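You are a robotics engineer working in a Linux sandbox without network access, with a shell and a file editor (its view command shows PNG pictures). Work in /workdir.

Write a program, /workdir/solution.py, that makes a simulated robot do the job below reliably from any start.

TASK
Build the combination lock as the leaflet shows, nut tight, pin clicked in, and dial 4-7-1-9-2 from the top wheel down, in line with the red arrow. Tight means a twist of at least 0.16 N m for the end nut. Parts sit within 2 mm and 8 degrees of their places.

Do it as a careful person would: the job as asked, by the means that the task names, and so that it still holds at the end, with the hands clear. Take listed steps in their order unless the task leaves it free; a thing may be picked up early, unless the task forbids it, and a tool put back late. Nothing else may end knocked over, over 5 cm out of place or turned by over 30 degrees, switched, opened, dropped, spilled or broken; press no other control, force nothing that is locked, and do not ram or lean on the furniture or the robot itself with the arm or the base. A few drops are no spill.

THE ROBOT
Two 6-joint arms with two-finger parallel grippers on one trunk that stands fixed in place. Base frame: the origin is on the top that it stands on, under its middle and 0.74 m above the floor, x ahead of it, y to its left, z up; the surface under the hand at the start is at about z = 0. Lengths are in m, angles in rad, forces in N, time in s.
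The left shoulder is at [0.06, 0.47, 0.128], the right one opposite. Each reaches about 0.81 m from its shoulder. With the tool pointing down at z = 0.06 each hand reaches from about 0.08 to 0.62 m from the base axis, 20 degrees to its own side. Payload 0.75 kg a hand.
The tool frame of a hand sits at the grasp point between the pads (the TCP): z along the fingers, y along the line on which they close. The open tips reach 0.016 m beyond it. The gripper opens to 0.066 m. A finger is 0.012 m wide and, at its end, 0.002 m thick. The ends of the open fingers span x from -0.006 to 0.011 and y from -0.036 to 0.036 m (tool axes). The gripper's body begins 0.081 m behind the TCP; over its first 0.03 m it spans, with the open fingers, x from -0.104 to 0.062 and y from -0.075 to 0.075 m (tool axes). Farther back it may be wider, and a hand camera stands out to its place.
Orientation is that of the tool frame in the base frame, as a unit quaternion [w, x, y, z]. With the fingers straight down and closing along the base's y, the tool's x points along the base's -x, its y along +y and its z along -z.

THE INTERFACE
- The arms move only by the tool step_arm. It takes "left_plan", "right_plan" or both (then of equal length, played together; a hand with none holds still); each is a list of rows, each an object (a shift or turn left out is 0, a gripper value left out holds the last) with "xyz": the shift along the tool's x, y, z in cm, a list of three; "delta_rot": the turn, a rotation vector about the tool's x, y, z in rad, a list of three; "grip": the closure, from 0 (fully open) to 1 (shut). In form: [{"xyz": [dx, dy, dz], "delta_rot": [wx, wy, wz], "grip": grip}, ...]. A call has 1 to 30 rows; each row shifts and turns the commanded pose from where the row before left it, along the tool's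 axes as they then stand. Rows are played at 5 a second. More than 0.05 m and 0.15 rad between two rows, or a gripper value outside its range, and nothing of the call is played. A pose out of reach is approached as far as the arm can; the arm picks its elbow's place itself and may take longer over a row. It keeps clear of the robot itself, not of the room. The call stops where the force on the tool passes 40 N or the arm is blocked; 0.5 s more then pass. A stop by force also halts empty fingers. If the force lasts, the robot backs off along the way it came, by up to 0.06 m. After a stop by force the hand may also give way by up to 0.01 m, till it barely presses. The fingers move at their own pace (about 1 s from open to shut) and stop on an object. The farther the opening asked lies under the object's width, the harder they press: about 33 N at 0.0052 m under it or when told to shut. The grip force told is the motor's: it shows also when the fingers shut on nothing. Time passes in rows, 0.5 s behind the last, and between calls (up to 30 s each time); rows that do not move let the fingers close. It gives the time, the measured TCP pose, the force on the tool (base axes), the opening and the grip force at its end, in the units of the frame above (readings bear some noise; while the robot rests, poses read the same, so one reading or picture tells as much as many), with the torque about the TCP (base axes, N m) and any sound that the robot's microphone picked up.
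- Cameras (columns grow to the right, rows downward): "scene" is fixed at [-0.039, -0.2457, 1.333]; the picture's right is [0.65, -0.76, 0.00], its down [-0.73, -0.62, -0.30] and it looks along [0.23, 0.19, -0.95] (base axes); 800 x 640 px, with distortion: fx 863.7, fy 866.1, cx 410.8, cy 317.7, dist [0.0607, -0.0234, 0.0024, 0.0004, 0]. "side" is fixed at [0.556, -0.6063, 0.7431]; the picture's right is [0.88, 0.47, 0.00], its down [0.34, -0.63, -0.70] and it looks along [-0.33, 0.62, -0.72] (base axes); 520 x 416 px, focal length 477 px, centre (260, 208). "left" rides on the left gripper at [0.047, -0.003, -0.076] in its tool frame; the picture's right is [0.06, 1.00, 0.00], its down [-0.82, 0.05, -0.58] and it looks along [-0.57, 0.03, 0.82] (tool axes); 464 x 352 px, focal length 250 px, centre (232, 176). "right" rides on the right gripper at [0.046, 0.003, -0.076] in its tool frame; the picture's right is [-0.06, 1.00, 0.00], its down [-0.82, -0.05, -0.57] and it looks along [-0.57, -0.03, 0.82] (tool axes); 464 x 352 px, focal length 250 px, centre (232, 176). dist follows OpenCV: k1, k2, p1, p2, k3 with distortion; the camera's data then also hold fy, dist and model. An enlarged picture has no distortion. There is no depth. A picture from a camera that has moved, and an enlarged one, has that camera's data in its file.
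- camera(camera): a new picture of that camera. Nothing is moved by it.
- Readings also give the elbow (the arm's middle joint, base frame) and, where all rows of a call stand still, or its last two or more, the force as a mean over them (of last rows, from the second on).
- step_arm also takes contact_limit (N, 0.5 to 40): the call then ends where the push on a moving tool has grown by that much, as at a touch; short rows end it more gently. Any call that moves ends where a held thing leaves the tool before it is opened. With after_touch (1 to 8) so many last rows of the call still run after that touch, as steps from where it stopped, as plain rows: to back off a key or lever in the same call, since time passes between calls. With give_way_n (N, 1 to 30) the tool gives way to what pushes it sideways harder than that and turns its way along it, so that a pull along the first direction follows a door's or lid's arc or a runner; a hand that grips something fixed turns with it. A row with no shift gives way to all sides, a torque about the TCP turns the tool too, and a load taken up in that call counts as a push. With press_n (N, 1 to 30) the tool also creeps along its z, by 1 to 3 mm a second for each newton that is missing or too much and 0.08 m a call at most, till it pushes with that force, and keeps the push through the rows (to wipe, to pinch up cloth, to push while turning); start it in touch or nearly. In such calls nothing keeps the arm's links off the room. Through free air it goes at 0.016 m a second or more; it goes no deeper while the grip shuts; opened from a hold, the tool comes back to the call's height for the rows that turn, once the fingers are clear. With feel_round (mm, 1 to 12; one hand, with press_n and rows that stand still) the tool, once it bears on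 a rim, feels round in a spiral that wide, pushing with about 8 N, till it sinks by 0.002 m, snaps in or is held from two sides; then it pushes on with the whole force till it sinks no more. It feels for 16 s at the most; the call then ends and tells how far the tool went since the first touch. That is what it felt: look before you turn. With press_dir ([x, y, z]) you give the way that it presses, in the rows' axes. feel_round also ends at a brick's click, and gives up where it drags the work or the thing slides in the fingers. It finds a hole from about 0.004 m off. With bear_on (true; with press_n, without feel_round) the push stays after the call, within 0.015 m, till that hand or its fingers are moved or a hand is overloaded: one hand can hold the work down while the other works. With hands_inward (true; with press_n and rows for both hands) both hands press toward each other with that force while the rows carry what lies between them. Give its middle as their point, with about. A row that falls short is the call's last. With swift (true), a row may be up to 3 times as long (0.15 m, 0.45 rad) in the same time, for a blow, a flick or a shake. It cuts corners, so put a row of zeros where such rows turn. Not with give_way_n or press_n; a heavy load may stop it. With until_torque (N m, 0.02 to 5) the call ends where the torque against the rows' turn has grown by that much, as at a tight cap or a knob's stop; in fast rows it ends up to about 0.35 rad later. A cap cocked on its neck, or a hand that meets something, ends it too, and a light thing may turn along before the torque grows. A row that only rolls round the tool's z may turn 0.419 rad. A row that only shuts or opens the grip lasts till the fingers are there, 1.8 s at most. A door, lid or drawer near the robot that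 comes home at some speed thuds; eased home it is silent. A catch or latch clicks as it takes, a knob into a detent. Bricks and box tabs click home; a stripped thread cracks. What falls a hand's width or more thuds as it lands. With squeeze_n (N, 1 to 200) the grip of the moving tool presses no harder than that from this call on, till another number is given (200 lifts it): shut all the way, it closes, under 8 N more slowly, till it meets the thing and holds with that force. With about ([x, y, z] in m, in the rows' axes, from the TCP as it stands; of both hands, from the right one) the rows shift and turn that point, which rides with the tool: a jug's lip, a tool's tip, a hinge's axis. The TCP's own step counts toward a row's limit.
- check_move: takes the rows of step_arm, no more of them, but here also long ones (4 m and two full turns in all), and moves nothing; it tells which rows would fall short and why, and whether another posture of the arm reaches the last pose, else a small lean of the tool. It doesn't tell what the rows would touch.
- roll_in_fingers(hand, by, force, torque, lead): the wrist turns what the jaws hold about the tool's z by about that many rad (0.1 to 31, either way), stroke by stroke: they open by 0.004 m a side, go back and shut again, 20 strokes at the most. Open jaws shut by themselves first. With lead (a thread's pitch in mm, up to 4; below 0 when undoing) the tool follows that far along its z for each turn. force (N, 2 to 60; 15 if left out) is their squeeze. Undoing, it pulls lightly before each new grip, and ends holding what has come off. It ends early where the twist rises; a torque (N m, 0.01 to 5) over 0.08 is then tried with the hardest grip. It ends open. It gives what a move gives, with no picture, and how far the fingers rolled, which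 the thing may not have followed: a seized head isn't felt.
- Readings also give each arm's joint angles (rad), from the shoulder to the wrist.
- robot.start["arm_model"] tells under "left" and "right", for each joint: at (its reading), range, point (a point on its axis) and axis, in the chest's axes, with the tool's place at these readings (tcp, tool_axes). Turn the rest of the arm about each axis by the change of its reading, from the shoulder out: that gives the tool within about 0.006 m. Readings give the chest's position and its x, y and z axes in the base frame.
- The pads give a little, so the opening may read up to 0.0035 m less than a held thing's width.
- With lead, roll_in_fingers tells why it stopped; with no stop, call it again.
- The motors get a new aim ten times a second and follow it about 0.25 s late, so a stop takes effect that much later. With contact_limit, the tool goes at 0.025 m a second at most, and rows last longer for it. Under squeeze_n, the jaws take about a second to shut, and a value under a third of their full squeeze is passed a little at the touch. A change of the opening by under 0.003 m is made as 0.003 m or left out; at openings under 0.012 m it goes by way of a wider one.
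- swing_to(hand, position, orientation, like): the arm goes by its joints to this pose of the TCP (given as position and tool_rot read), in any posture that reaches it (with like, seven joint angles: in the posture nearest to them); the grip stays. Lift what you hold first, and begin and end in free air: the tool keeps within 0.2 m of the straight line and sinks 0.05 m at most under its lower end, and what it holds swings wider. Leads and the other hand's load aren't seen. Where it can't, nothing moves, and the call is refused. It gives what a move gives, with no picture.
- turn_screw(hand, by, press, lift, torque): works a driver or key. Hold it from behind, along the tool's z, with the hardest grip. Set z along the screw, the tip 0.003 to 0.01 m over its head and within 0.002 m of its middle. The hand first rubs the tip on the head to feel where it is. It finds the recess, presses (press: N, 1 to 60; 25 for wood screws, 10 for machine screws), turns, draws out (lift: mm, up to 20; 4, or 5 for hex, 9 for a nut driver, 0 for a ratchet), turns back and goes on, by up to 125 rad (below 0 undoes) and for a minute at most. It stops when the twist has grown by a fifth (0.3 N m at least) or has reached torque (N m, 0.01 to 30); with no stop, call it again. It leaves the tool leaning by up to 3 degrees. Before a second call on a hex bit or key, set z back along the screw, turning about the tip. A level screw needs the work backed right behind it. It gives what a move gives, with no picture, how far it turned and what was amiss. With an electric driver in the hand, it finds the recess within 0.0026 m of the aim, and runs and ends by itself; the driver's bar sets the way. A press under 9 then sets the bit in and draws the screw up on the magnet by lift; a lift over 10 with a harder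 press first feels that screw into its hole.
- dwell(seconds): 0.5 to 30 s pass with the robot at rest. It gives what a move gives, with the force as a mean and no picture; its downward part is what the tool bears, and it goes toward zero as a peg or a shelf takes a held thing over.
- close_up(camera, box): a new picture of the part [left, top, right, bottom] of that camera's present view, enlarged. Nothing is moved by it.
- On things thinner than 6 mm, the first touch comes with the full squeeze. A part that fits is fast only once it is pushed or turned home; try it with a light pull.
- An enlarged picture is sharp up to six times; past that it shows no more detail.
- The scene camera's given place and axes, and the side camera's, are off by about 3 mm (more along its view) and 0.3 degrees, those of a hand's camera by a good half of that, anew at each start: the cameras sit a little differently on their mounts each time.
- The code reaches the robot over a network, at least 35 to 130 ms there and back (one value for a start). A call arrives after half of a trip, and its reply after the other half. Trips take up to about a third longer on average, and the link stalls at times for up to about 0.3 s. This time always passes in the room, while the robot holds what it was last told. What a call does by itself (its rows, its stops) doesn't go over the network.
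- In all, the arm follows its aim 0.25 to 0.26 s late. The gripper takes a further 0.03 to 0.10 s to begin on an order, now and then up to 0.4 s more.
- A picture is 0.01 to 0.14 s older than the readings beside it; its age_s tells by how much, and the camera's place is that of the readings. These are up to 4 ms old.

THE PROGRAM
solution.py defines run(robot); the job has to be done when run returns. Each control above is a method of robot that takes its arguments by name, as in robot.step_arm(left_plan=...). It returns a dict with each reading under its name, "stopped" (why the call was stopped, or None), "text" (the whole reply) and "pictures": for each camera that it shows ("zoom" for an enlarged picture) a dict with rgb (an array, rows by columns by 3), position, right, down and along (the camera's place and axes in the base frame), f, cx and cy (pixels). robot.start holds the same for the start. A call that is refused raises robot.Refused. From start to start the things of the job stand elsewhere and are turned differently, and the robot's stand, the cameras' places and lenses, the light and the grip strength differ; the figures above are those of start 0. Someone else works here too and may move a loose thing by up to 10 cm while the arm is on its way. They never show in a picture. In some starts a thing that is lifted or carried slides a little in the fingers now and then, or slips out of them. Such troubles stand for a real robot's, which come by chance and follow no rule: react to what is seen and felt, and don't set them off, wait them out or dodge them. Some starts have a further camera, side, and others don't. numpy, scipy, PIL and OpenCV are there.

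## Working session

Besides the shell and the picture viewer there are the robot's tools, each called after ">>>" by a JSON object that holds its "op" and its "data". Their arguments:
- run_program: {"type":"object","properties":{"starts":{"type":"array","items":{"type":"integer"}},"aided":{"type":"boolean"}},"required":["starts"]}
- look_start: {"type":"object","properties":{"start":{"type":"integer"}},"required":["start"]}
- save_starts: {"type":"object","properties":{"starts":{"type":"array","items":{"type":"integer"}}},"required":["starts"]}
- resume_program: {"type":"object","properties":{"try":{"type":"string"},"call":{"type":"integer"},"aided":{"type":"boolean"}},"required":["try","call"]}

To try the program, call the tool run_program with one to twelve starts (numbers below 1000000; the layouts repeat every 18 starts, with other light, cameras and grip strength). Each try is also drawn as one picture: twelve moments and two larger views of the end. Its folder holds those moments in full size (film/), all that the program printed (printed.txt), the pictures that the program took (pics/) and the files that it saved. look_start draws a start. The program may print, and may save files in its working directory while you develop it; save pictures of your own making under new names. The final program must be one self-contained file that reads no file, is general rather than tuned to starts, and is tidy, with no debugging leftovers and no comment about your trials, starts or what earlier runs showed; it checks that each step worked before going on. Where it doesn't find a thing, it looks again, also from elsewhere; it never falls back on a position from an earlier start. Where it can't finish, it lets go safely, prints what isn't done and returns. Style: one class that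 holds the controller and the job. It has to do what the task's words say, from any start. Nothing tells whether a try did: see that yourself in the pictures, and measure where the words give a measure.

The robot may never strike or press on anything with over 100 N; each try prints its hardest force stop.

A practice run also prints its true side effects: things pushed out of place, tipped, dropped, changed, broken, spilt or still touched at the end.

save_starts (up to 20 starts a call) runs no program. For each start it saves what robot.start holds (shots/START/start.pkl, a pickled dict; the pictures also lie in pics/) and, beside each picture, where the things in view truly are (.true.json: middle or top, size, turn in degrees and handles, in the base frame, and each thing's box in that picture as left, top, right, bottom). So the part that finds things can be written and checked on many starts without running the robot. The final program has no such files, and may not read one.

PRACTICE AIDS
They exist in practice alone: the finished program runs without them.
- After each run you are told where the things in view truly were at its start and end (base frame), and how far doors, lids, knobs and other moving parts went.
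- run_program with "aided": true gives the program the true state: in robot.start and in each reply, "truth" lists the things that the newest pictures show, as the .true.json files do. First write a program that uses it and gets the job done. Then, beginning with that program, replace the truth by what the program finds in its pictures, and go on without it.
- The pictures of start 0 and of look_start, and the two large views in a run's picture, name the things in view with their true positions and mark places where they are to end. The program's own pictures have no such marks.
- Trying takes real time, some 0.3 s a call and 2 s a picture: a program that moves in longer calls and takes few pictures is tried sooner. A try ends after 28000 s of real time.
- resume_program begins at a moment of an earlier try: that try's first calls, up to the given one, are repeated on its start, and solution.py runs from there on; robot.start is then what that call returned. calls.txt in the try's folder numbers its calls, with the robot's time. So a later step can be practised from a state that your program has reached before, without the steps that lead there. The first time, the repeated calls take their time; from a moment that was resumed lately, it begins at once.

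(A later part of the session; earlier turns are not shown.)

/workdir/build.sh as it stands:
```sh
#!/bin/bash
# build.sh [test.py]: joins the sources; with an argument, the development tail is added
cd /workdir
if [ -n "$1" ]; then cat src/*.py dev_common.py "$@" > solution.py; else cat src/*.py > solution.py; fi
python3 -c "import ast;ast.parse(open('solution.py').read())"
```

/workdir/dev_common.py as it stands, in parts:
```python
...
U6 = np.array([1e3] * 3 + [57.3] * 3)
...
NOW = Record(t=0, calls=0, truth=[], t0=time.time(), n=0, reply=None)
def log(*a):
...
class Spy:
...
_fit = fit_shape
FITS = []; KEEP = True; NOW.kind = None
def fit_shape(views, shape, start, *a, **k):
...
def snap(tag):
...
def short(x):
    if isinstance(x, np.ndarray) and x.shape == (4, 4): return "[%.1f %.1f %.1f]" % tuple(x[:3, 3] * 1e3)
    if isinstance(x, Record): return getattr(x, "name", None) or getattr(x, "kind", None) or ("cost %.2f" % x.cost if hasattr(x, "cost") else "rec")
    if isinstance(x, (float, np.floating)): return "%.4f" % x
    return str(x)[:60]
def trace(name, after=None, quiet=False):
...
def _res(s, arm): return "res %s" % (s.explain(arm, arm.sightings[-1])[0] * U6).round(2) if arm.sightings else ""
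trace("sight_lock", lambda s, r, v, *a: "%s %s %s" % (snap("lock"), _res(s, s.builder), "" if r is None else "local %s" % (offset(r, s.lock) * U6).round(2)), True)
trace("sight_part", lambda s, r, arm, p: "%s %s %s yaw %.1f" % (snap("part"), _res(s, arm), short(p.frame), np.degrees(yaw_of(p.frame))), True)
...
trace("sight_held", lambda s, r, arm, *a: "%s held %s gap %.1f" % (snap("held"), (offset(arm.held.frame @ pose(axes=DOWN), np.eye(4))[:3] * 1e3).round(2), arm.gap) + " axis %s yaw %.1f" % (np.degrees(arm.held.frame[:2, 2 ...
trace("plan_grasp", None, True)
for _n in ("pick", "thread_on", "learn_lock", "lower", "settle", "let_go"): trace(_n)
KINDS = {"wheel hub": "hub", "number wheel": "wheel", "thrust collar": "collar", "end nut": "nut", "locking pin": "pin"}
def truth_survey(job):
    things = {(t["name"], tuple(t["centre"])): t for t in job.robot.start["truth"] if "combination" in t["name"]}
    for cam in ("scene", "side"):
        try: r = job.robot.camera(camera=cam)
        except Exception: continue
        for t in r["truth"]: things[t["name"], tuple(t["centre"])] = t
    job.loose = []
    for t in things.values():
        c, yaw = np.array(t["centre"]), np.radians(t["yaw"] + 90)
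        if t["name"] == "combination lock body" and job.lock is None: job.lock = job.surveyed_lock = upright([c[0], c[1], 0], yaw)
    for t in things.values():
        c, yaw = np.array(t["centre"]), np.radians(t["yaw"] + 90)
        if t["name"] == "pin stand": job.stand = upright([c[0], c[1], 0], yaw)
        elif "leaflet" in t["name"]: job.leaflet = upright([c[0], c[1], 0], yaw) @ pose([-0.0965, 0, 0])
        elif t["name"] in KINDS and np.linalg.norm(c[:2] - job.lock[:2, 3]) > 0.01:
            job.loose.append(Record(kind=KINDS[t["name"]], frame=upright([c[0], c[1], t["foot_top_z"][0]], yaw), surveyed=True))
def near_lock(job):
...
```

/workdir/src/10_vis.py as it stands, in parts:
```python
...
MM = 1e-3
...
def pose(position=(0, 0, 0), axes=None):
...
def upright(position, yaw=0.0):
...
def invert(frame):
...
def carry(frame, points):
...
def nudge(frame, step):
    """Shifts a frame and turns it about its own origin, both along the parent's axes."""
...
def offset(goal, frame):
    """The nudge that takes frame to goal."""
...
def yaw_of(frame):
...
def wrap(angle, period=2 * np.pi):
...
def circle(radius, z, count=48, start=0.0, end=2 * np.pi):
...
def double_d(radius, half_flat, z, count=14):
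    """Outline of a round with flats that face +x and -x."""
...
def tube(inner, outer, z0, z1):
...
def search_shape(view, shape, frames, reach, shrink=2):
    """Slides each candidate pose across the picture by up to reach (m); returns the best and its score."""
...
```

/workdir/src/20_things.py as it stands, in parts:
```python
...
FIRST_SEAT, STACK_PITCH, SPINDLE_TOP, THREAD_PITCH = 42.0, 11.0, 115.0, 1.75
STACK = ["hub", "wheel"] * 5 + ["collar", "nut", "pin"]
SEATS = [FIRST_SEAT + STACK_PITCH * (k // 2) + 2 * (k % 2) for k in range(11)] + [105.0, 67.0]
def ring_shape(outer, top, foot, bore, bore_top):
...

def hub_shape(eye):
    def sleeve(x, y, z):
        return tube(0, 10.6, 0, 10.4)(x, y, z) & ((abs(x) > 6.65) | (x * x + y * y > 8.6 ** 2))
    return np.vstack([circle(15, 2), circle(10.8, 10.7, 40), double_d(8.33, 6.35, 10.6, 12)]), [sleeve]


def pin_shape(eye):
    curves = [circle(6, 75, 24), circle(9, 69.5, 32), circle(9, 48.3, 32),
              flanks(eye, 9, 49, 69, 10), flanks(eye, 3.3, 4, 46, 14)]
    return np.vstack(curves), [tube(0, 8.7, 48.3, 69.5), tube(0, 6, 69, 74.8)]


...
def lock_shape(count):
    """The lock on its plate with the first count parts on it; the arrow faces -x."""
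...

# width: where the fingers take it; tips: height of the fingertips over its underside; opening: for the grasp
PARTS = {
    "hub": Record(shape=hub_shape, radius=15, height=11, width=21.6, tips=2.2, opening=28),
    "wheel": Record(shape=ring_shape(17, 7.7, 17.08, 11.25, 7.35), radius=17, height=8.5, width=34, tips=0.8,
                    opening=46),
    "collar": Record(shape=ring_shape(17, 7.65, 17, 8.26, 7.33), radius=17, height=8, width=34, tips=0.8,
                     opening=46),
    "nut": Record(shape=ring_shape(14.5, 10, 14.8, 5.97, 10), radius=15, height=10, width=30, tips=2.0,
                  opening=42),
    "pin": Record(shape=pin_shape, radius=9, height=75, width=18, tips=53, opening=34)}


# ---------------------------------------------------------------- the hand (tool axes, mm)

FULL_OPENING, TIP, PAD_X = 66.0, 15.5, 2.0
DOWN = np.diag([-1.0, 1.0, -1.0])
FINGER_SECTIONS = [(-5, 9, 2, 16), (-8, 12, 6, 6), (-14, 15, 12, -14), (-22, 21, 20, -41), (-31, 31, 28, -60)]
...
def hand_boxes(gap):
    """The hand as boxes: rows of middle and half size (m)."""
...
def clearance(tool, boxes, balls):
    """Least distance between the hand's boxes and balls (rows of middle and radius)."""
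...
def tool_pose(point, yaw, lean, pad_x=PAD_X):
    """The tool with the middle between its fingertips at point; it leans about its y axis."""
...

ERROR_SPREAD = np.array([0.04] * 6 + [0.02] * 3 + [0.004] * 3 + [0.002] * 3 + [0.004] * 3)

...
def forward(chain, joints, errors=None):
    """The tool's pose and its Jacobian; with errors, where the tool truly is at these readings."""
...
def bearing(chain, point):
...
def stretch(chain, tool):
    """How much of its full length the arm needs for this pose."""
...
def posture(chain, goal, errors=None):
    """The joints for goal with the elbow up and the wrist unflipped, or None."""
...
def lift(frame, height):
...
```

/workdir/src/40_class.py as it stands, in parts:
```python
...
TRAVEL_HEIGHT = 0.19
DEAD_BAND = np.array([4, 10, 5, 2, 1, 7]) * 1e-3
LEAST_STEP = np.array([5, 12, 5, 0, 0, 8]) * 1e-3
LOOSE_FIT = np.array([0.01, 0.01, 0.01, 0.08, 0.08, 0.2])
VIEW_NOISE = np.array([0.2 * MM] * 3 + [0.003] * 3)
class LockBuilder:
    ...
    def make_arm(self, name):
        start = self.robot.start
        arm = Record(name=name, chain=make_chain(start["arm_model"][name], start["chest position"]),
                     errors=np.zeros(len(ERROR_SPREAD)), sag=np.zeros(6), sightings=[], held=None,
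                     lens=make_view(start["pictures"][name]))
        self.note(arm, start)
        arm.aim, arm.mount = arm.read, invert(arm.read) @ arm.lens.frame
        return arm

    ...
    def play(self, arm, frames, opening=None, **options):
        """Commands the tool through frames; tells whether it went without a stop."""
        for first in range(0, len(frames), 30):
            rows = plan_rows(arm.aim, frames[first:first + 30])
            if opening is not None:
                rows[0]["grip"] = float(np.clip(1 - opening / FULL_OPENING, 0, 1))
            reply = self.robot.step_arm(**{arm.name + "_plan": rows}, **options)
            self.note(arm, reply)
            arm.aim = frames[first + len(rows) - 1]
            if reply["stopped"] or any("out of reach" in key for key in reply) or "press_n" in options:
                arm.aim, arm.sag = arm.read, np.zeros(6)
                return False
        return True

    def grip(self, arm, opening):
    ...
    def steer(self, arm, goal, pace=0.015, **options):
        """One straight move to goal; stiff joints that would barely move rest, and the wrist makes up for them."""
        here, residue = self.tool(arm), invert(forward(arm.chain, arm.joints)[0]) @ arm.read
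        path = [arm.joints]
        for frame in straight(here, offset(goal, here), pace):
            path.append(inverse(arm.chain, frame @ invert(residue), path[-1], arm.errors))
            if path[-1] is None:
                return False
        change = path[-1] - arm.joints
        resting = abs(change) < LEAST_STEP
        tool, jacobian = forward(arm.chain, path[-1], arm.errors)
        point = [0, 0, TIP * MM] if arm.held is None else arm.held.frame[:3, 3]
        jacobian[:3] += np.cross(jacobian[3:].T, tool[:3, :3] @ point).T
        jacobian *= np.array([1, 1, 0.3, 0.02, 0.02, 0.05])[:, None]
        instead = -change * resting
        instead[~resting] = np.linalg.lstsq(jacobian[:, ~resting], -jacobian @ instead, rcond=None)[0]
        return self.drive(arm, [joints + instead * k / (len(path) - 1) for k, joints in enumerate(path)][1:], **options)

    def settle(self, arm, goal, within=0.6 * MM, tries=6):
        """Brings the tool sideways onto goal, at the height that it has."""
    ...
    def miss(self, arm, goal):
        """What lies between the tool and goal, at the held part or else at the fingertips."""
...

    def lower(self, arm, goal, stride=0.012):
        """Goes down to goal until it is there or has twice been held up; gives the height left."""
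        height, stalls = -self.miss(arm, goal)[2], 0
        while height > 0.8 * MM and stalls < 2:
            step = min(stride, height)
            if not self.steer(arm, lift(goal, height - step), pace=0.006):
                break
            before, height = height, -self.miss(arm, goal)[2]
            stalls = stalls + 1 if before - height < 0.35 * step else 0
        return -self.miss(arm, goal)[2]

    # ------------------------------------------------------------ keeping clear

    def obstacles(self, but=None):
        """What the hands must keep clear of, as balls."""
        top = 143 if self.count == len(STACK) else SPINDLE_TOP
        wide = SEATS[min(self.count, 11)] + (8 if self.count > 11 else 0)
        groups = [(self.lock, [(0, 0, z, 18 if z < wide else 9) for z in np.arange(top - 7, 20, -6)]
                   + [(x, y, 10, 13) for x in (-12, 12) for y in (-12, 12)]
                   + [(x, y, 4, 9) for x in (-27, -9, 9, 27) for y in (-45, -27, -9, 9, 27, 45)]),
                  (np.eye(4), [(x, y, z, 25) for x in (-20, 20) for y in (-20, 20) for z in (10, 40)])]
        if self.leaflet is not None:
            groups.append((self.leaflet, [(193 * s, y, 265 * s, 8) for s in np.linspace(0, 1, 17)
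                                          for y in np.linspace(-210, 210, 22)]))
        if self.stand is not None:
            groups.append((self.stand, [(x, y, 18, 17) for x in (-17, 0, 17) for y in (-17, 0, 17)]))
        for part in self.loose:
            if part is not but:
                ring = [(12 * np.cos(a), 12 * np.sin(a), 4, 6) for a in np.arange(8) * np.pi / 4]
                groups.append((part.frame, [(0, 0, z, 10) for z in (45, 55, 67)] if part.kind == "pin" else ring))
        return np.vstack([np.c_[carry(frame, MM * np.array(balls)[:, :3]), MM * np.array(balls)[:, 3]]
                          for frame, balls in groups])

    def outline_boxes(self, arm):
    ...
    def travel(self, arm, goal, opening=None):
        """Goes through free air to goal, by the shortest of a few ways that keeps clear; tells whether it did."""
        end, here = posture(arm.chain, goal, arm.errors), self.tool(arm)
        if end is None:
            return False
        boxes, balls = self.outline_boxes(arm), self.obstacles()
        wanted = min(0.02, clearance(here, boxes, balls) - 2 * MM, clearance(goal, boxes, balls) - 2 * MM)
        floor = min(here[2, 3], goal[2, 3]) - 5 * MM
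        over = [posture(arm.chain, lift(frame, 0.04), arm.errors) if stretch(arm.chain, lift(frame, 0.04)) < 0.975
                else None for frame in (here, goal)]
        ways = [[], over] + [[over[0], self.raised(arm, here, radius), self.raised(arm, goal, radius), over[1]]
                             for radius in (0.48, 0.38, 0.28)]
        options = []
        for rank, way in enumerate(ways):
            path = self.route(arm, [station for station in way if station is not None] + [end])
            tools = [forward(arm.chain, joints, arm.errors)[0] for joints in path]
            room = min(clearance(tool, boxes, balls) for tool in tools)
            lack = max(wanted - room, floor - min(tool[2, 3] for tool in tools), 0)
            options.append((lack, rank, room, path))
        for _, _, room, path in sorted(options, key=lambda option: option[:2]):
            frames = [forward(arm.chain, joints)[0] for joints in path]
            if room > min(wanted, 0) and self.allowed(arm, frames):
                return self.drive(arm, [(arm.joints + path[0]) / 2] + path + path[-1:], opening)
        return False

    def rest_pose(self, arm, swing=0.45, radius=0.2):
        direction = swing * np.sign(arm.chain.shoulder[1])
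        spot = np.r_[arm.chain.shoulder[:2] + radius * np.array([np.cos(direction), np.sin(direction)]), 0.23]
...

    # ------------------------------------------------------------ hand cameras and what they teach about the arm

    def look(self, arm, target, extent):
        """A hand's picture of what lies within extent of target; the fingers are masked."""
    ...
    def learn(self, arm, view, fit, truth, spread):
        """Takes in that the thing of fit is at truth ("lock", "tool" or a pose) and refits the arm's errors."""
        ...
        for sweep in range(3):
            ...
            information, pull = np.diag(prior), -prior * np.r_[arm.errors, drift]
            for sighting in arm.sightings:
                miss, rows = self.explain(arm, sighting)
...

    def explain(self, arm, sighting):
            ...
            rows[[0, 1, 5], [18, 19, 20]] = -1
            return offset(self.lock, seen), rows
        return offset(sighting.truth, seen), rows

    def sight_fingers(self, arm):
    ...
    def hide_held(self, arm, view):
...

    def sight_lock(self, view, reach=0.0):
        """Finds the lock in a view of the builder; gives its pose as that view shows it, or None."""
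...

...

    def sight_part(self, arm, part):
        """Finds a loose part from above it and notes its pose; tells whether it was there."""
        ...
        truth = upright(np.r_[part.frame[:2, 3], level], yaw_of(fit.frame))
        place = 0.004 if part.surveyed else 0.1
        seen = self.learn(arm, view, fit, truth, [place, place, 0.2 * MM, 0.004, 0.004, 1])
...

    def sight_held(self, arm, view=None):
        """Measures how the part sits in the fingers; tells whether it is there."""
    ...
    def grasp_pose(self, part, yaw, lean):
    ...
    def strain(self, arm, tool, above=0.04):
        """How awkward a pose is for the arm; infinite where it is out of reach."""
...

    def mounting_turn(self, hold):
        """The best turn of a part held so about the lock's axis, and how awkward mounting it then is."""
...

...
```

```bash
cd /workdir && python3 - <<'E'
import re
p='src/20_things.py';s=open(p).read()
a=s.index('def hub_shape(eye):');b=s.index('def pin_shape')
s=s[:a]+'''def hub_shape(eye):
    def body(x, y, z):
        solid = tube(0, 10.6, 0.6, 10.6)(x, y, z) | tube(0, 14.6, 0.6, 1.3)(x, y, z)
        return solid & ((abs(x) > 6.6) | (x * x + y * y > 8.6 ** 2))
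    return np.vstack([circle(15, 1.4), circle(10.8, 3.0, 20), circle(10.8, 10.8, 40),
                      double_d(8.28, 6.29, 10.9, 12), double_d(8.28, 6.29, 0.55, 12)]), [body]


'''+s[b:]
open(p,'w').write(s)

p='src/40_class.py';s=open(p).read()
s=s.replace("DEAD_BAND = np.array([4, 10, 5, 2, 1, 7]) * 1e-3","DEAD_BAND = np.array([5, 12, 5, 2.5, 1.3, 7]) * 1e-3")
s=s.replace('''        resting = abs(change) < LEAST_STEP
        tool, jacobian = forward(arm.chain, path[-1], arm.errors)
''','''        tool, jacobian = forward(arm.chain, path[-1], arm.errors)
        climbing = abs(goal[2, 3] - here[2, 3]) > 1.5 * MM
        resting = (abs(change) < LEAST_STEP) & ~(climbing & (abs(jacobian[2] * change) > 0.9 * MM))
''')
a=s.index('    def lower(self');b=s.index('    # ------------------------------------------------------------ keeping clear')
s=s[:a]+'''    def lower(self, arm, goal, stride=0.012):
        """Goes down to goal until it is there or is held up; gives the height left."""
        height, lag, sag = -self.miss(arm, goal)[2], 0.0, arm.sag
        while height > 1.6 * MM and lag < 4.5 * MM:
            step = min(stride, height)
            if not self.steer(arm, lift(goal, height - step), pace=stride / 2):
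                break
            before, height = height, -self.miss(arm, goal)[2]
            if before - height > 0.5 * step:
                lag, sag = 0.0, arm.sag
            else:
                lag += step - (before - height)
        arm.sag = sag
        return -self.miss(arm, goal)[2]

    def rise(self, arm, height):
        """Goes straight up by at least height, as far as the arm reaches."""
        start = self.tool(arm)
        for _ in range(3):
            extra = height + 3 * MM
            while extra > 4 * MM and stretch(arm.chain, lift(start, extra)) > 0.985:
                extra -= 3 * MM
            self.steer(arm, lift(start, extra), pace=0.012)
            if self.tool(arm)[2, 3] > start[2, 3] + min(height, extra - 3 * MM) - 2 * MM:
                break

'''+s[b:]
open(p,'w').write(s)
E
grep -n "self.builder" src/40_class.py
```

```text
16:        self.builder = self.helper = None
249:        lock_spread = np.array([0.004, 0.004, 0.03]) if arm is self.builder else np.full(3, 1e-5)
252:            drift = offset(self.lock, self.surveyed_lock)[[0, 1, 5]] * (arm is self.builder) if self.builder else [0] * 3
262:            if arm is self.builder:
304:        arm, shape, start = self.builder, lock_shape(self.count), self.lock
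317:        arm, seen = self.builder, 0
387:        kind, arm = STACK[self.count], self.builder
453:        arm = self.builder
463:        arm, kind, seat = self.builder, STACK[self.count], SEATS[self.count]
```

```bash
cd /workdir && python3 - <<'E'
p='src/40_class.py';s=open(p).read()
s=s.replace('''        self.builder = self.helper = None
        self.lock = self.surveyed_lock = self.leaflet = self.stand = None
''','''        self.lock = self.leaflet = self.stand = None
''')
s=s.replace('''sightings=[], held=None,
                     lens''','''sightings=[], held=None,
                     lock=None, knows_lock=False, parked=False, lens''')
s=s.replace('''        for first in range(0, len(frames), 30):
            rows''','''        arm.parked = False
        for first in range(0, len(frames), 30):
            rows''')
s=s.replace('''    def obstacles(self, but=None):
        """What the hands must keep clear of, as balls."""''','''    def obstacles(self, arm, but=None):
        """What a hand must keep clear of, as balls."""''')
s=s.replace('''        groups = [(self.lock, [(0, 0, z, 18 if z < wide else 9) for z in np.arange(top - 7, 20, -6)]
                   + [(x, y, 10, 13) for x in (-12, 12) for y in (-12, 12)]
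                   + [(x, y, 4, 9) for x in (-27, -9, 9, 27) for y in (-45, -27, -9, 9, 27, 45)]),
                  (np.eye(4), [(x, y, z, 25) for x in (-20, 20) for y in (-20, 20) for z in (10, 40)])]
''','''        groups = [(np.eye(4), [(x, y, z, 25) for x in (-20, 20) for y in (-20, 20) for z in (10, 40)])]
        if arm.lock is not None:
            groups.append((arm.lock, [(0, 0, z, 18 if z < wide else 9) for z in np.arange(top - 7, 20, -6)]
                           + [(x, y, 10, 13) for x in (-12, 12) for y in (-12, 12)]
                           + [(x, y, 4, 9) for x in (-27, -9, 9, 27) for y in (-45, -27, -9, 9, 27, 45)]))
''')
s=s.replace("self.outline_boxes(arm), self.obstacles()","self.outline_boxes(arm), self.obstacles(arm)")
a=s.index('    def rest_pose(');b=s.index('    # ------------------------------------------------------------ hand cameras')
s=s[:a]+'''    def park(self, arm, swing=0.45):
        """Folds the arm back beside its shoulder, turned outward by swing."""
        if arm.parked is not swing:
            direction = swing * np.sign(arm.chain.shoulder[1])
            spot = arm.chain.shoulder[:2] + 0.2 * np.array([np.cos(direction), np.sin(direction)])
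            if not self.travel(arm, tool_pose(np.r_[spot, 0.23], direction, 0)):
                raise RuntimeError("the %s arm finds no free way back" % arm.name)
            arm.parked = swing

    def make_room(self, arm):
        for other in self.arms:
            if other is not arm and other.parked is False:
                self.park(other)

'''+s[b:]
a=s.index('        lock_spread = ');b=s.index('            for sighting in arm.sightings:')
s=s[:a]+'''        prior = np.r_[ERROR_SPREAD, 0.002, 0.002, 0.03] ** -2
        for sweep in range(3):
            drift = np.zeros(3) if arm.lock is None else offset(arm.lock, self.lock)[[0, 1, 5]]
            information, pull = np.diag(prior), -prior * np.r_[arm.errors, drift]
'''+s[b:]
s=s.replace('''            if arm is self.builder:
                self.lock = nudge(self.lock, np.r_[step[-3:-1], 0, 0, 0, step[-1]])''','''            if arm.lock is not None:
                arm.lock = nudge(arm.lock, np.r_[step[-3:-1], 0, 0, 0, step[-1]])''')
s=s.replace("return offset(self.lock, seen), rows","return offset(arm.lock, seen), rows")
a=s.index('    def sight_lock(');b=s.index('    def sight_part(')
s=s[:a]+'''    def sight_lock(self, arm, view, reach=0.0):
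        """Finds the lock in a hand's view; gives its pose as that view shows it, or None."""
        shape, start = lock_shape(self.count), arm.lock
        if reach:
            guesses = [nudge(start, np.r_[0, 0, z, 0, 0, yaw]) for z in np.linspace(-reach, reach, 7) / 2
                       for yaw in np.linspace(-3 * reach, 3 * reach, 7)]
            start, _ = search_shape(view, shape, guesses, reach, 3)
        fit = fit_shape([view], shape, start, LOOSE_FIT, widths=(10, 8, 6, 5, 4, 3, 2, 2) if reach else (6, 4, 3, 2, 2))
        if fit.support < 0.55 or fit.count < 30:
            return None
        seen = self.learn(arm, view, fit, "lock", np.zeros(6))
        return fit_shape([view], shape, seen, [0.6 * MM] * 3 + [0.004] * 3, arm.lock, (3, 2, 2)).frame

    def visit_lock(self, arm, yaw, lean, back, height):
        """Brings the hand over the lock, leaning it farther where the arm is too short."""
        facing = bearing(arm.chain, arm.lock[:3, 3])
        for more in (0, 0.15, 0.3, 0.45, 0.6):
            heading = facing + yaw * np.sign(facing) * (1 - more)
            spot = arm.lock[:3, 3] + [-back * np.cos(heading), -back * np.sin(heading), height]
            goal = tool_pose(spot, heading, lean - more)
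            if stretch(arm.chain, goal) < 0.97:
                return self.travel(arm, goal)
        return False

    def learn_lock(self, arm):
        """Looks at the lock from several sides, which tells the arm's errors."""
        seen, extra = 0, 0.03 * (self.count == len(STACK))
        for yaw, lean, back, height in ((0, -0.25, 0.03, 0.17), (-0.9, -0.1, 0.015, 0.145), (0.6, -0.2, 0.015, 0.145),
                                        (0, -0.7, 0.04, 0.13), (-0.4, 0, 0.0, 0.135), (0.3, -0.4, 0.05, 0.15)):
            if seen < 5 and self.visit_lock(arm, yaw, lean, back, height + extra):
                view = self.look(arm, carry(arm.lock, [0, 0, 0.05]), 0.09 if seen else 0.13)
                seen += self.sight_lock(arm, view, 0.012 if seen else 0.04) is not None
        if seen < 2:
            raise RuntimeError("the %s hand's camera does not find the lock" % arm.name)
        arm.knows_lock = True

'''+s[b:]
s=s.replace("place = 0.004 if part.surveyed else 0.1","place = 0.003 if part.surveyed else 0.1")
a=s.index('    def mounting_turn(');s=s[:a]+'''    def mounting_turn(self, arm, hold):
        """The best turn of a part held so about the lock's axis, and how awkward mounting it then is."""
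        turns = [0, np.pi] if STACK[self.count] == "hub" else np.arange(24) * np.pi / 12
        options = []
        for angle in turns:
            tool = arm.lock @ upright([0, 0, (SPINDLE_TOP + 4) * MM], angle) @ invert(hold)
            aside = wrap(np.arctan2(-tool[0, 1], tool[1, 1]) - 0.8 * bearing(arm.chain, arm.lock[:3, 3]))
            options.append((self.strain(arm, tool, 0.012) + 0.5 * aside ** 2, angle))
        return min(options)[::-1]

    def plan_grasp(self, arm, part, to_mount):
        """The best way for arm to take part: its cost and the tool's pose, or None."""
        boxes, balls, options = hand_boxes(PARTS[part.kind].opening), self.obstacles(arm, but=part), []
        for lean in PARTS[part.kind].leans if to_mount else (-0.35, -0.55, -0.75, -0.17, 0.0):
            mounting = None
            for yaw in np.arange(36) * np.pi / 18:
                tool = self.grasp_pose(part, yaw, lean)
                cost = self.strain(arm, tool, 0.06 if part.kind == "pin" else 0.04)
                if not np.isfinite(cost):
                    continue
                if to_mount and (mounting is None or part.kind == "hub"):
                    mounting = self.mounting_turn(arm, invert(tool) @ part.frame)[1]
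                cost += mounting + 2 * abs(lean) if to_mount else 4 * abs(lean + 0.4)
                if np.isfinite(cost):
                    room = min(clearance(lift(tool, height), boxes, balls) for height in (0, 0.02, 0.04))
                    if room > 2 * MM:
                        options.append((cost + 150 * max(0.012 - room, 0), tool))
        for cost, tool in sorted(options, key=lambda option: option[0]):
            if posture(arm.chain, tool, arm.errors) is not None:
                return Record(cost=cost, tool=tool, arm=arm, part=part)
        return None

    def best_grasp(self, kind, to_mount):
        plans = [self.plan_grasp(arm, part, to_mount) for arm in self.arms for part in self.loose if part.kind == kind]
        return min((plan for plan in plans if plan is not None), key=lambda plan: plan.cost, default=None)

    def pick(self, arm, part, to_mount):
        """Takes a loose part and lifts it; tells whether the hand holds it."""
        kind = PARTS[part.kind]
        for _ in range(3):
            plan = self.plan_grasp(arm, part, to_mount)
            hover = 0.06 if len(arm.sightings) < 3 else 0.035
            while plan is not None and stretch(arm.chain, lift(plan.tool, hover)) > 0.975:
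                hover -= 0.004
            if plan is None or not self.travel(arm, lift(plan.tool, hover), kind.opening + 8):
                return False
            planned, practised = part.frame, len(arm.sightings) > 2
            if not self.sight_part(arm, part):
                return False
            change = offset(part.frame, planned)
            turned = part.kind == "hub" and to_mount and abs(wrap(change[5], np.pi)) > 0.3
            if practised and np.linalg.norm(change[:2]) < 0.012 and not turned:
                break
        goal = nudge(plan.tool, np.r_[change[:2], 0, 0, 0, 0])
        self.steer(arm, lift(goal, 0.016), opening=kind.opening)
        self.settle(arm, goal, 1.2 * MM)
        if self.lower(arm, lift(goal, -0.6 * MM), 0.009) > 0.004:
            self.rise(arm, 0.03)
            return False
        self.grip(arm, 0)
        arm.held = Record(kind=part.kind, frame=invert(self.tool(arm)) @ part.frame)
        arm.held.frame[1, 3] = 0
        self.loose = [other for other in self.loose if other is not part]
        self.rise(arm, 0.045 if part.kind == "pin" else 0.035)
        return self.sight_held(arm)

    def let_go(self, arm, rise):
        self.grip(arm, PARTS[arm.held.kind].opening)
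        arm.held = None
        self.rise(arm, rise)

    def free_spot(self, arm):
        """Where arm can lay down what it holds so that it is best mounted from there: the part's pose, or None."""
        balls, boxes, options = self.obstacles(arm), hand_boxes(PARTS[arm.held.kind].opening), []
        low = balls[balls[:, 2] < 0.1]
        nearer = min(self.arms, key=lambda other: np.linalg.norm(other.chain.shoulder - self.lock[:3, 3]))
        for spot in (np.array([x, y, 0]) for x in np.arange(0.08, 0.5, 0.02) for y in np.arange(-0.3, 0.31, 0.02)):
            room = np.min(np.linalg.norm(low[:, :2] - spot[:2], axis=1) - low[:, 3])
            tool = tool_pose(spot, bearing(arm.chain, spot), 0)
            ahead = upright(spot, yaw_of(tool @ invert(arm.held.frame) @ pose(axes=np.eye(3))))
            cost = (self.strain(nearer, tool_pose(spot, bearing(nearer.chain, spot), 0), 0.06)
                    + self.strain(arm, ahead @ invert(arm.held.frame)) + 40 * max(0.07 - room, 0))
            if room > 0.033 and np.isfinite(cost):
                options.append((cost + 0.5 * np.linalg.norm(spot - self.lock[:3, 3]), ahead))
        found = []
        for cost, ahead in sorted(options, key=lambda option: option[0])[:25]:
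            for frame in (ahead @ upright([0, 0, 0], angle) for angle in (0, 0.4, -0.4, 0.8, -0.8)):
                tool = frame @ invert(arm.held.frame)
                if (np.isfinite(self.strain(arm, tool)) and posture(arm.chain, tool, arm.errors) is not None
                        and min(clearance(lift(tool, height), boxes, balls) for height in (0, 0.02, 0.04)) > 0.012):
                    plan = self.plan_grasp(nearer, Record(kind=arm.held.kind, frame=frame), True)
                    found += [(cost + plan.cost, frame)] if plan is not None else []
                    break
            if len(found) == 5:
                break
        return min(found, key=lambda option: option[0], default=(0, None))[1]

    def lay_down(self, arm):
        """Lays the held ring on a free spot of the table; tells whether it did."""
        spot = self.free_spot(arm)
        if spot is None or not self.travel(arm, lift(spot, 0.03) @ invert(arm.held.frame)) or not self.sight_held(arm):
            return False
        goal = spot @ invert(arm.held.frame)
        self.lower(arm, lift(goal, 0.004))
        self.lower(arm, lift(goal, -0.007), 0.005)
        there = self.tool(arm) @ arm.held.frame
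        self.loose.append(Record(kind=arm.held.kind, frame=upright(np.r_[there[:2, 3], 0], yaw_of(there)), surveyed=False))
        self.let_go(arm, 0.035)
        return True

    def fetch(self, kind):
        """Gets a part into a hand that can mount it, by way of a free spot if need be; gives that arm, or None."""
        plan = self.best_grasp(kind, True)
        if kind != "pin" and (plan is None or plan.cost > AWKWARD):
            relay = self.best_grasp(kind, False)
            if relay is not None:
                self.make_room(relay.arm)
                if not (self.pick(relay.arm, relay.part, False) and self.lay_down(relay.arm)):
                    return None
                plan = self.best_grasp(kind, True)
        if plan is None:
            return None
        self.make_room(plan.arm)
        if not plan.arm.knows_lock:
            self.learn_lock(plan.arm)
        return plan.arm if self.pick(plan.arm, plan.part, True) else None

    # ------------------------------------------------------------ building

    def aim_at_lock(self, arm, angle, height):
        """Looks at the held part and the lock; gives the tool's pose for the part at height on the spindle."""
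        view = self.look(arm, carry(arm.lock, [0, 0, 0.06]), 0.065)
        if not self.sight_held(arm):
            return None
        self.hide_held(arm, view)
        lock = self.sight_lock(arm, view)
        return (arm.lock if lock is None else lock) @ upright([0, 0, height * MM], angle) @ invert(arm.held.frame)

    def pass_rim(self, arm, angle, rim, depth):
        """Gets the held part past an edge at height rim by depth (mm), feeling for the way with small offsets."""
        for x, y, twist in PECKS:
            goal = self.aim_at_lock(arm, angle + twist * (arm.held.kind == "hub"), rim)
            if goal is None:
                return False
            goal = nudge(goal, np.r_[arm.lock[:3, :3] @ [x * MM, y * MM, 0], 0, 0, 0])
            self.settle(arm, goal, 1.5 * MM)
            self.lower(arm, lift(goal, 3.5 * MM))
            self.settle(arm, goal, 0.7 * MM, 4)
            if self.lower(arm, lift(goal, -depth * MM), 0.005) < (depth - 3.5) * MM:
                return True
            self.rise(arm, 7 * MM)
        return False

    def thread_on(self, arm):
        """Puts the held ring on the spindle and carries it down to its seat; tells whether it sits there."""
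        kind, seat = STACK[self.count], SEATS[self.count]
        angle, _ = self.mounting_turn(arm, arm.held.frame)
        if not self.travel(arm, arm.lock @ upright([0, 0, (SPINDLE_TOP + 14) * MM], angle) @ invert(arm.held.frame)):
            return False
        for rim in {"hub": [SPINDLE_TOP, 100], "wheel": [SPINDLE_TOP, seat + 9], "collar": [SPINDLE_TOP]}[kind]:
            if not self.pass_rim(arm, angle, rim, 7):
                return False
        for _ in range(5):
            goal = self.aim_at_lock(arm, angle, seat)
            if goal is None:
                return False
            if -self.miss(arm, goal)[2] < 2.2 * MM:
                self.let_go(arm, (SPINDLE_TOP + 8 - seat) * MM)
                return True
            if self.lower(arm, lift(goal, -0.5 * MM), 0.008) > 3 * MM:
                self.rise(arm, 4 * MM)
        return False
'''
s=s.replace("LOOSE_FIT = ","""AWKWARD = 1.6
PECKS = [(0, 0, 0), (0, 0, 0), (0.9, 0, 0.03), (-0.9, 0, -0.03), (0, 1.2, 0.05), (0, -1.2, -0.05), (0, 0, 0),
         (1.6, 0.8, -0.02), (-1.6, -0.8, 0.02), (0, 0, 0.08), (0, 0, -0.08)]
LOOSE_FIT = """)
s=s.replace('''            tool = tool_pose(spot, bearing(arm.chain, spot), 0)
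            ahead = upright(spot, yaw_of(tool @ invert(arm.held.frame) @ pose(axes=np.eye(3))))
''','''            ahead = upright(spot, yaw_of(tool_pose(spot, bearing(arm.chain, spot), 0) @ arm.held.frame))
''')
open(p,'w').write(s)

p='src/20_things.py';s=open(p).read()
a=s.index('# width: where');b=s.index('# ---------------------------------------------------------------- the hand')
s=s[:a]+'''# width: where the fingers take it; tips: height of the fingertips over its underside;
# opening: for the grasp; leans: of the hand that mounts it
RING_LEANS = (0.0, -0.17, -0.35)
PARTS = {
    "hub": Record(shape=hub_shape, radius=15, height=11, width=21.6, tips=2.6, opening=28, leans=RING_LEANS),
    "wheel": Record(shape=ring_shape(17, 7.7, 17.08, 11.25, 7.35), radius=17, height=8.5, width=34, tips=1.2,
                    opening=46, leans=RING_LEANS),
    "collar": Record(shape=ring_shape(17, 7.65, 17, 8.26, 7.33), radius=17, height=8, width=34, tips=1.2,
                     opening=46, leans=RING_LEANS),
    "nut": Record(shape=ring_shape(14.5, 10, 14.8, 5.97, 10), radius=15, height=10, width=30, tips=2.0,
                  opening=42, leans=(0.0,)),
    "pin": Record(shape=pin_shape, radius=9, height=75, width=18, tips=53, opening=34,
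                  leans=RING_LEANS + (-0.55, -0.75))}


'''+s[b:]
s=s.replace("[0.02] * 3 + [0.004] * 3 + [0.002] * 3","[0.02] * 3 + [0.007, 0.007, 0.004] + [0.002] * 3")
open(p,'w').write(s)

p='dev_common.py';s=open(p).read()
s=s.replace('''trace("sight_lock", lambda s, r, v, *a: "%s %s %s" % (snap("lock"), _res(s, s.builder), "" if r is None else "local %s" % (offset(r, s.lock) * U6).round(2)), True)''',
'''trace("sight_lock", lambda s, r, arm, v, *a: "%s %s %s" % (snap("lock"), _res(s, arm), "" if r is None else "local %s" % (offset(r, arm.lock) * U6).round(2)), True)''')
s=s.replace('trace("plan_grasp", None, True)','trace("best_grasp", lambda s, r, *a: "" if r is None else "%s %s lean %.2f" % (r.arm.name, short(r.part.frame), np.arccos(-r.tool[2, 2])), True); trace("free_spot", None, True)')
s=s.replace('if isinstance(x, Record): return getattr(x, "name", None) or','if isinstance(x, Record): return getattr(x, "name", None) or')
s=s.replace('"lower", "settle", "let_go")','"lower", "settle", "let_go", "pass_rim", "fetch", "lay_down", "park")')
s=s.replace("job.lock = job.surveyed_lock = upright([c[0], c[1], 0], yaw)","job.lock = upright([c[0] + 0.0017, c[1], 0], yaw)")
s=s.replace("job.surveyed_lock","job.lock")
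s=s.replace('''    job.loose = []
''','''    job.loose = []; pickle.dump(list(things.values()), open("truth%03d.pkl" % NOW.calls, "wb"))
''')
s+='''
def save_state(job):
    state = {k: v for k, v in job.__dict__.items() if k != "robot"}
    pickle.dump(state, open("state_%02d_c%d.pkl" % (job.count, NOW.calls), "wb")); log("STATE saved", job.count, NOW.calls)
def load_state(robot, path):
    job = LockBuilder.__new__(LockBuilder); job.__dict__.update(pickle.load(open(path, "rb"))); job.robot = Spy(robot)
    NOW.calls = int(path.split("_c")[-1][:-4])
    return job
def save_tiles(job):
    for name in ("scene", "side"):
        if name in job.robot.start["pictures"]:
            h, w = np.asarray(job.robot.start["pictures"][name]["rgb"]).shape[:2]
            tiles = [job.robot.camera(camera=name)["pictures"][name]]
            for i in range(4 if name == "scene" else 0):
                for j in range(4):
                    tiles.append(job.robot.close_up(camera=name, box=[round(i * w * 2 / 9), round(j * h * 2 / 9), round(i * w * 2 / 9 + w / 3), round(j * h * 2 / 9 + h / 3)])["pictures"]["zoom"])
            pickle.dump((tiles, [(a.chain, a.joints) for a in job.arms]), open("tiles_%s.pkl" % name, "wb"))
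'''
s=s.replace("KEEP = True","KEEP = False")
open(p,'w').write(s)
E
cat > t4.py <<'E'
def run(robot):
    job = LockBuilder(Spy(robot))
    try:
        for arm in job.arms: job.park(arm)
        save_tiles(job)
        truth_survey(job)
        for arm in job.arms:
            arm.lock = job.lock; job.sight_fingers(arm)
        fails = 0
        while job.count < 11 and fails < 4:
            arm = job.fetch(STACK[job.count])
            if arm is not None and job.thread_on(arm):
                job.count += 1; job.look(arm, carry(job.lock, [0, 0, .06]), .06); near_lock(job); save_state(job)
            else:
                fails += 1; log("FAILED")
                for arm in job.arms:
                    if arm.held is not None:
                        if abs(arm.gap - PARTS[arm.held.kind].width) < 4.5: raise RuntimeError("still held")
                        job.let_go(arm, 0.02)
                    job.park(arm)
                truth_survey(job)
    except Exception:
        log(traceback.format_exc())
    log("real time", time.time() - NOW.t0)
E
./build.sh t4.py
```

```text
(no output)
```

>>> {"op": "run_program", "data": {"starts": [3,1,0,5], "aided": true}}

```text
start 3: the program ran to its end; ended at 63 s after 79 calls; force stops 0; side effects: com hub2 is still touched; picture: runs/014_start3/film.png
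truly, at the start (base frame, m): wheel hub middle [0.399, 0.168, 0.006], turned 69.0 degrees; number wheel middle [0.272, -0.544, 0.004], turned -40.0 degrees; wheel hub middle [0.379, 0.018, 0.006], turned -96.0 degrees; number wheel middle [0.403, -0.456, 0.004], turned -36.0 degrees; wheel hub middle [0.253, -0.013, 0.006], turned -84.0 degrees; number wheel middle [0.331, -0.468, 0.004], turned -56.0 degrees; wheel hub middle [0.406, 0.073, 0.006], turned -74.0 degrees; number wheel middle [0.417, -0.042, 0.004], turned 140.0 degrees; wheel hub middle [0.515, 0.128, 0.006], turned -107.0 degrees; number wheel middle [0.415, -0.219, 0.004], turned 36.0 degrees; thrust collar middle [0.246, -0.139, 0.004], turned 8.0 degrees; end nut middle [0.342, 0.085, 0.005], turned -44.0 degrees; locking pin middle [0.381, -0.346, 0.044], turned -77.0 degrees; combination lock body middle [0.318, -0.13, 0.063], turned -90.0 degrees; pin stand middle [0.381, -0.346, 0.017], turned -77.0 degrees; combination lock leaflet middle [0.574, -0.145, 0.133], turned -88.0 degrees
truly, at the end (base frame, m): wheel hub middle [0.399, 0.168, 0.006], turned 69.0 degrees; number wheel middle [0.272, -0.544, 0.004], turned -40.0 degrees; wheel hub middle [0.379, 0.018, 0.006], turned -96.0 degrees; number wheel middle [0.403, -0.456, 0.004], turned -36.0 degrees; wheel hub middle [0.321, -0.13, 0.048], turned -91.0 degrees; number wheel middle [0.331, -0.468, 0.004], turned -56.0 degrees; wheel hub middle [0.406, 0.073, 0.006], turned -74.0 degrees; number wheel middle [0.417, -0.042, 0.004], turned 140.0 degrees; wheel hub middle [0.515, 0.128, 0.006], turned -107.0 degrees; number wheel middle [0.415, -0.219, 0.004], turned 36.0 degrees; thrust collar middle [0.246, -0.139, 0.004], turned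 8.0 degrees; end nut middle [0.342, 0.085, 0.005], turned -44.0 degrees; locking pin middle [0.381, -0.346, 0.044], turned -77.0 degrees; combination lock body middle [0.319, -0.13, 0.063], turned -90.0 degrees; pin stand middle [0.381, -0.346, 0.017], turned -77.0 degrees; combination lock leaflet middle [0.574, -0.145, 0.133], turned -88.0 degrees

start 1: the program ran to its end; ended at 88 s after 104 calls; force stops 0; side effects: com hub4 is still touched; picture: runs/014_start1/film.png
truly, at the start (base frame, m): wheel hub middle [0.194, 0.034, 0.006], turned -9.0 degrees; number wheel middle [0.146, 0.095, 0.004], turned 43.0 degrees; wheel hub middle [0.503, 0.388, 0.006], turned 142.0 degrees; number wheel middle [0.237, 0.119, 0.004], turned 125.0 degrees; wheel hub middle [0.44, 0.122, 0.006], turned 160.0 degrees; number wheel middle [0.436, 0.026, 0.004], turned -63.0 degrees; wheel hub middle [0.356, 0.018, 0.006], turned -70.0 degrees; number wheel middle [0.249, -0.162, 0.004], turned 12.0 degrees; wheel hub middle [0.278, 0.506, 0.006], turned 160.0 degrees; number wheel middle [0.256, -0.037, 0.004], turned -51.0 degrees; thrust collar middle [0.235, 0.179, 0.004], turned 7.0 degrees; end nut middle [0.239, 0.372, 0.005], turned 124.0 degrees; locking pin middle [0.36, -0.088, 0.044], turned -79.0 degrees; combination lock body middle [0.317, 0.12, 0.063], turned -90.0 degrees; pin stand middle [0.36, -0.088, 0.017], turned -79.0 degrees; combination lock leaflet middle [0.587, 0.068, 0.133], turned -93.0 degrees
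truly, at the end (base frame, m): wheel hub middle [0.194, 0.034, 0.006], turned -9.0 degrees; number wheel middle [0.146, 0.095, 0.004], turned 43.0 degrees; wheel hub middle [0.503, 0.388, 0.006], turned 142.0 degrees; number wheel middle [0.237, 0.119, 0.004], turned 125.0 degrees; wheel hub middle [0.44, 0.122, 0.006], turned 160.0 degrees; number wheel middle [0.436, 0.026, 0.004], turned -63.0 degrees; wheel hub middle [0.356, 0.018, 0.006], turned -70.0 degrees; number wheel middle [0.249, -0.162, 0.004], turned 12.0 degrees; wheel hub middle [0.32, 0.12, 0.048], turned 89.0 degrees; number wheel middle [0.256, -0.037, 0.004], turned -51.0 degrees; thrust collar middle [0.235, 0.179, 0.004], turned 7.0 degrees; end nut middle [0.239, 0.372, 0.005], turned 124.0 degrees; locking pin middle [0.36, -0.088, 0.044], turned -79.0 degrees; combination lock body middle [0.318, 0.12, 0.063], turned -90.0 degrees; pin stand middle [0.36, -0.088, 0.017], turned -79.0 degrees; combination lock leaflet middle [0.587, 0.068, 0.133], turned -93.0 degrees

start 0: the program ran to its end; ended at 132 s after 153 calls; force stops 0; side effects: com hub3 is still touched; picture: runs/014_start0/film.png
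truly, at the start (base frame, m): wheel hub middle [0.322, 0.243, 0.006], turned -57.0 degrees; number wheel middle [0.407, 0.086, 0.004], turned -135.0 degrees; wheel hub middle [0.395, 0.234, 0.006], turned 40.0 degrees; number wheel middle [0.293, 0.079, 0.004], turned -29.0 degrees; wheel hub middle [0.278, 0.351, 0.006], turned 167.0 degrees; number wheel middle [0.358, -0.168, 0.004], turned 96.0 degrees; wheel hub middle [0.509, -0.063, 0.006], turned 76.0 degrees; number wheel middle [0.259, -0.339, 0.004], turned -116.0 degrees; wheel hub middle [0.294, -0.036, 0.006], turned -96.0 degrees; number wheel middle [0.286, -0.255, 0.004], turned -62.0 degrees; thrust collar middle [0.479, 0.088, 0.004], turned 59.0 degrees; end nut middle [0.323, 0.162, 0.005], turned 141.0 degrees; locking pin middle [0.403, -0.274, 0.044], turned -86.0 degrees; combination lock body middle [0.368, -0.03, 0.063], turned -90.0 degrees; pin stand middle [0.403, -0.274, 0.017], turned -86.0 degrees; combination lock leaflet middle [0.649, -0.01, 0.133], turned -89.0 degrees
truly, at the end (base frame, m): wheel hub middle [0.322, 0.243, 0.006], turned -57.0 degrees; number wheel middle [0.407, 0.086, 0.004], turned -135.0 degrees; wheel hub middle [0.395, 0.234, 0.006], turned 40.0 degrees; number wheel middle [0.293, 0.079, 0.004], turned -29.0 degrees; wheel hub middle [0.278, 0.351, 0.006], turned 167.0 degrees; number wheel middle [0.358, -0.168, 0.004], turned 96.0 degrees; wheel hub middle [0.37, -0.029, 0.059], turned 90.0 degrees; number wheel middle [0.259, -0.339, 0.004], turned -116.0 degrees; wheel hub middle [0.37, -0.029, 0.048], turned -89.0 degrees; number wheel middle [0.37, -0.029, 0.048], turned -59.0 degrees; thrust collar middle [0.479, 0.088, 0.004], turned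 59.0 degrees; end nut middle [0.323, 0.162, 0.005], turned 141.0 degrees; locking pin middle [0.403, -0.274, 0.044], turned -86.0 degrees; combination lock body middle [0.368, -0.029, 0.063], turned -90.0 degrees; pin stand middle [0.403, -0.274, 0.017], turned -86.0 degrees; combination lock leaflet middle [0.649, -0.01, 0.133], turned -89.0 degrees

start 5: the program ran to its end; ended at 6 s after 4 calls; force stops 0; side effects: none; picture: runs/014_start5/film.png
truly, at the start (base frame, m): wheel hub middle [0.074, 0.26, 0.006], turned 26.0 degrees; number wheel middle [0.178, -0.103, 0.004], turned 30.0 degrees; wheel hub middle [0.225, 0.351, 0.006], turned 28.0 degrees; number wheel middle [0.255, -0.251, 0.004], turned 156.0 degrees; wheel hub middle [-0.031, 0.319, 0.006], turned 15.0 degrees; number wheel middle [-0.068, -0.287, 0.004], turned -5.0 degrees; wheel hub middle [0.279, 0.339, 0.006], turned 92.0 degrees; number wheel middle [0.104, -0.143, 0.004], turned 168.0 degrees; wheel hub middle [0.079, 0.144, 0.006], turned 89.0 degrees; number wheel middle [0.208, 0.05, 0.004], turned 12.0 degrees; thrust collar middle [0.205, 0.123, 0.004], turned 120.0 degrees; end nut middle [-0.085, 0.07, 0.005], turned -99.0 degrees; locking pin middle [0.128, -0.239, 0.044], turned -123.0 degrees; combination lock leaflet middle [0.39, 0.051, 0.133], turned -89.0 degrees; combination lock body middle [0.118, 0.02, 0.063], turned -90.0 degrees; pin stand middle [0.128, -0.239, 0.017], turned -123.0 degrees
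truly, at the end (base frame, m): wheel hub middle [0.074, 0.26, 0.006], turned 26.0 degrees; number wheel middle [0.178, -0.103, 0.004], turned 30.0 degrees; wheel hub middle [0.225, 0.351, 0.006], turned 28.0 degrees; number wheel middle [0.255, -0.251, 0.004], turned 156.0 degrees; wheel hub middle [-0.031, 0.319, 0.006], turned 15.0 degrees; number wheel middle [-0.068, -0.287, 0.004], turned -5.0 degrees; wheel hub middle [0.279, 0.339, 0.006], turned 92.0 degrees; number wheel middle [0.104, -0.143, 0.004], turned 168.0 degrees; wheel hub middle [0.079, 0.144, 0.006], turned 89.0 degrees; number wheel middle [0.208, 0.05, 0.004], turned 12.0 degrees; thrust collar middle [0.205, 0.123, 0.004], turned 120.0 degrees; end nut middle [-0.085, 0.07, 0.005], turned -99.0 degrees; locking pin middle [0.128, -0.239, 0.044], turned -123.0 degrees; combination lock leaflet middle [0.39, 0.051, 0.133], turned -89.0 degrees; pin stand middle [0.128, -0.239, 0.017], turned -123.0 degrees; combination lock body middle [0.118, 0.02, 0.063], turned -90.0 degrees
```

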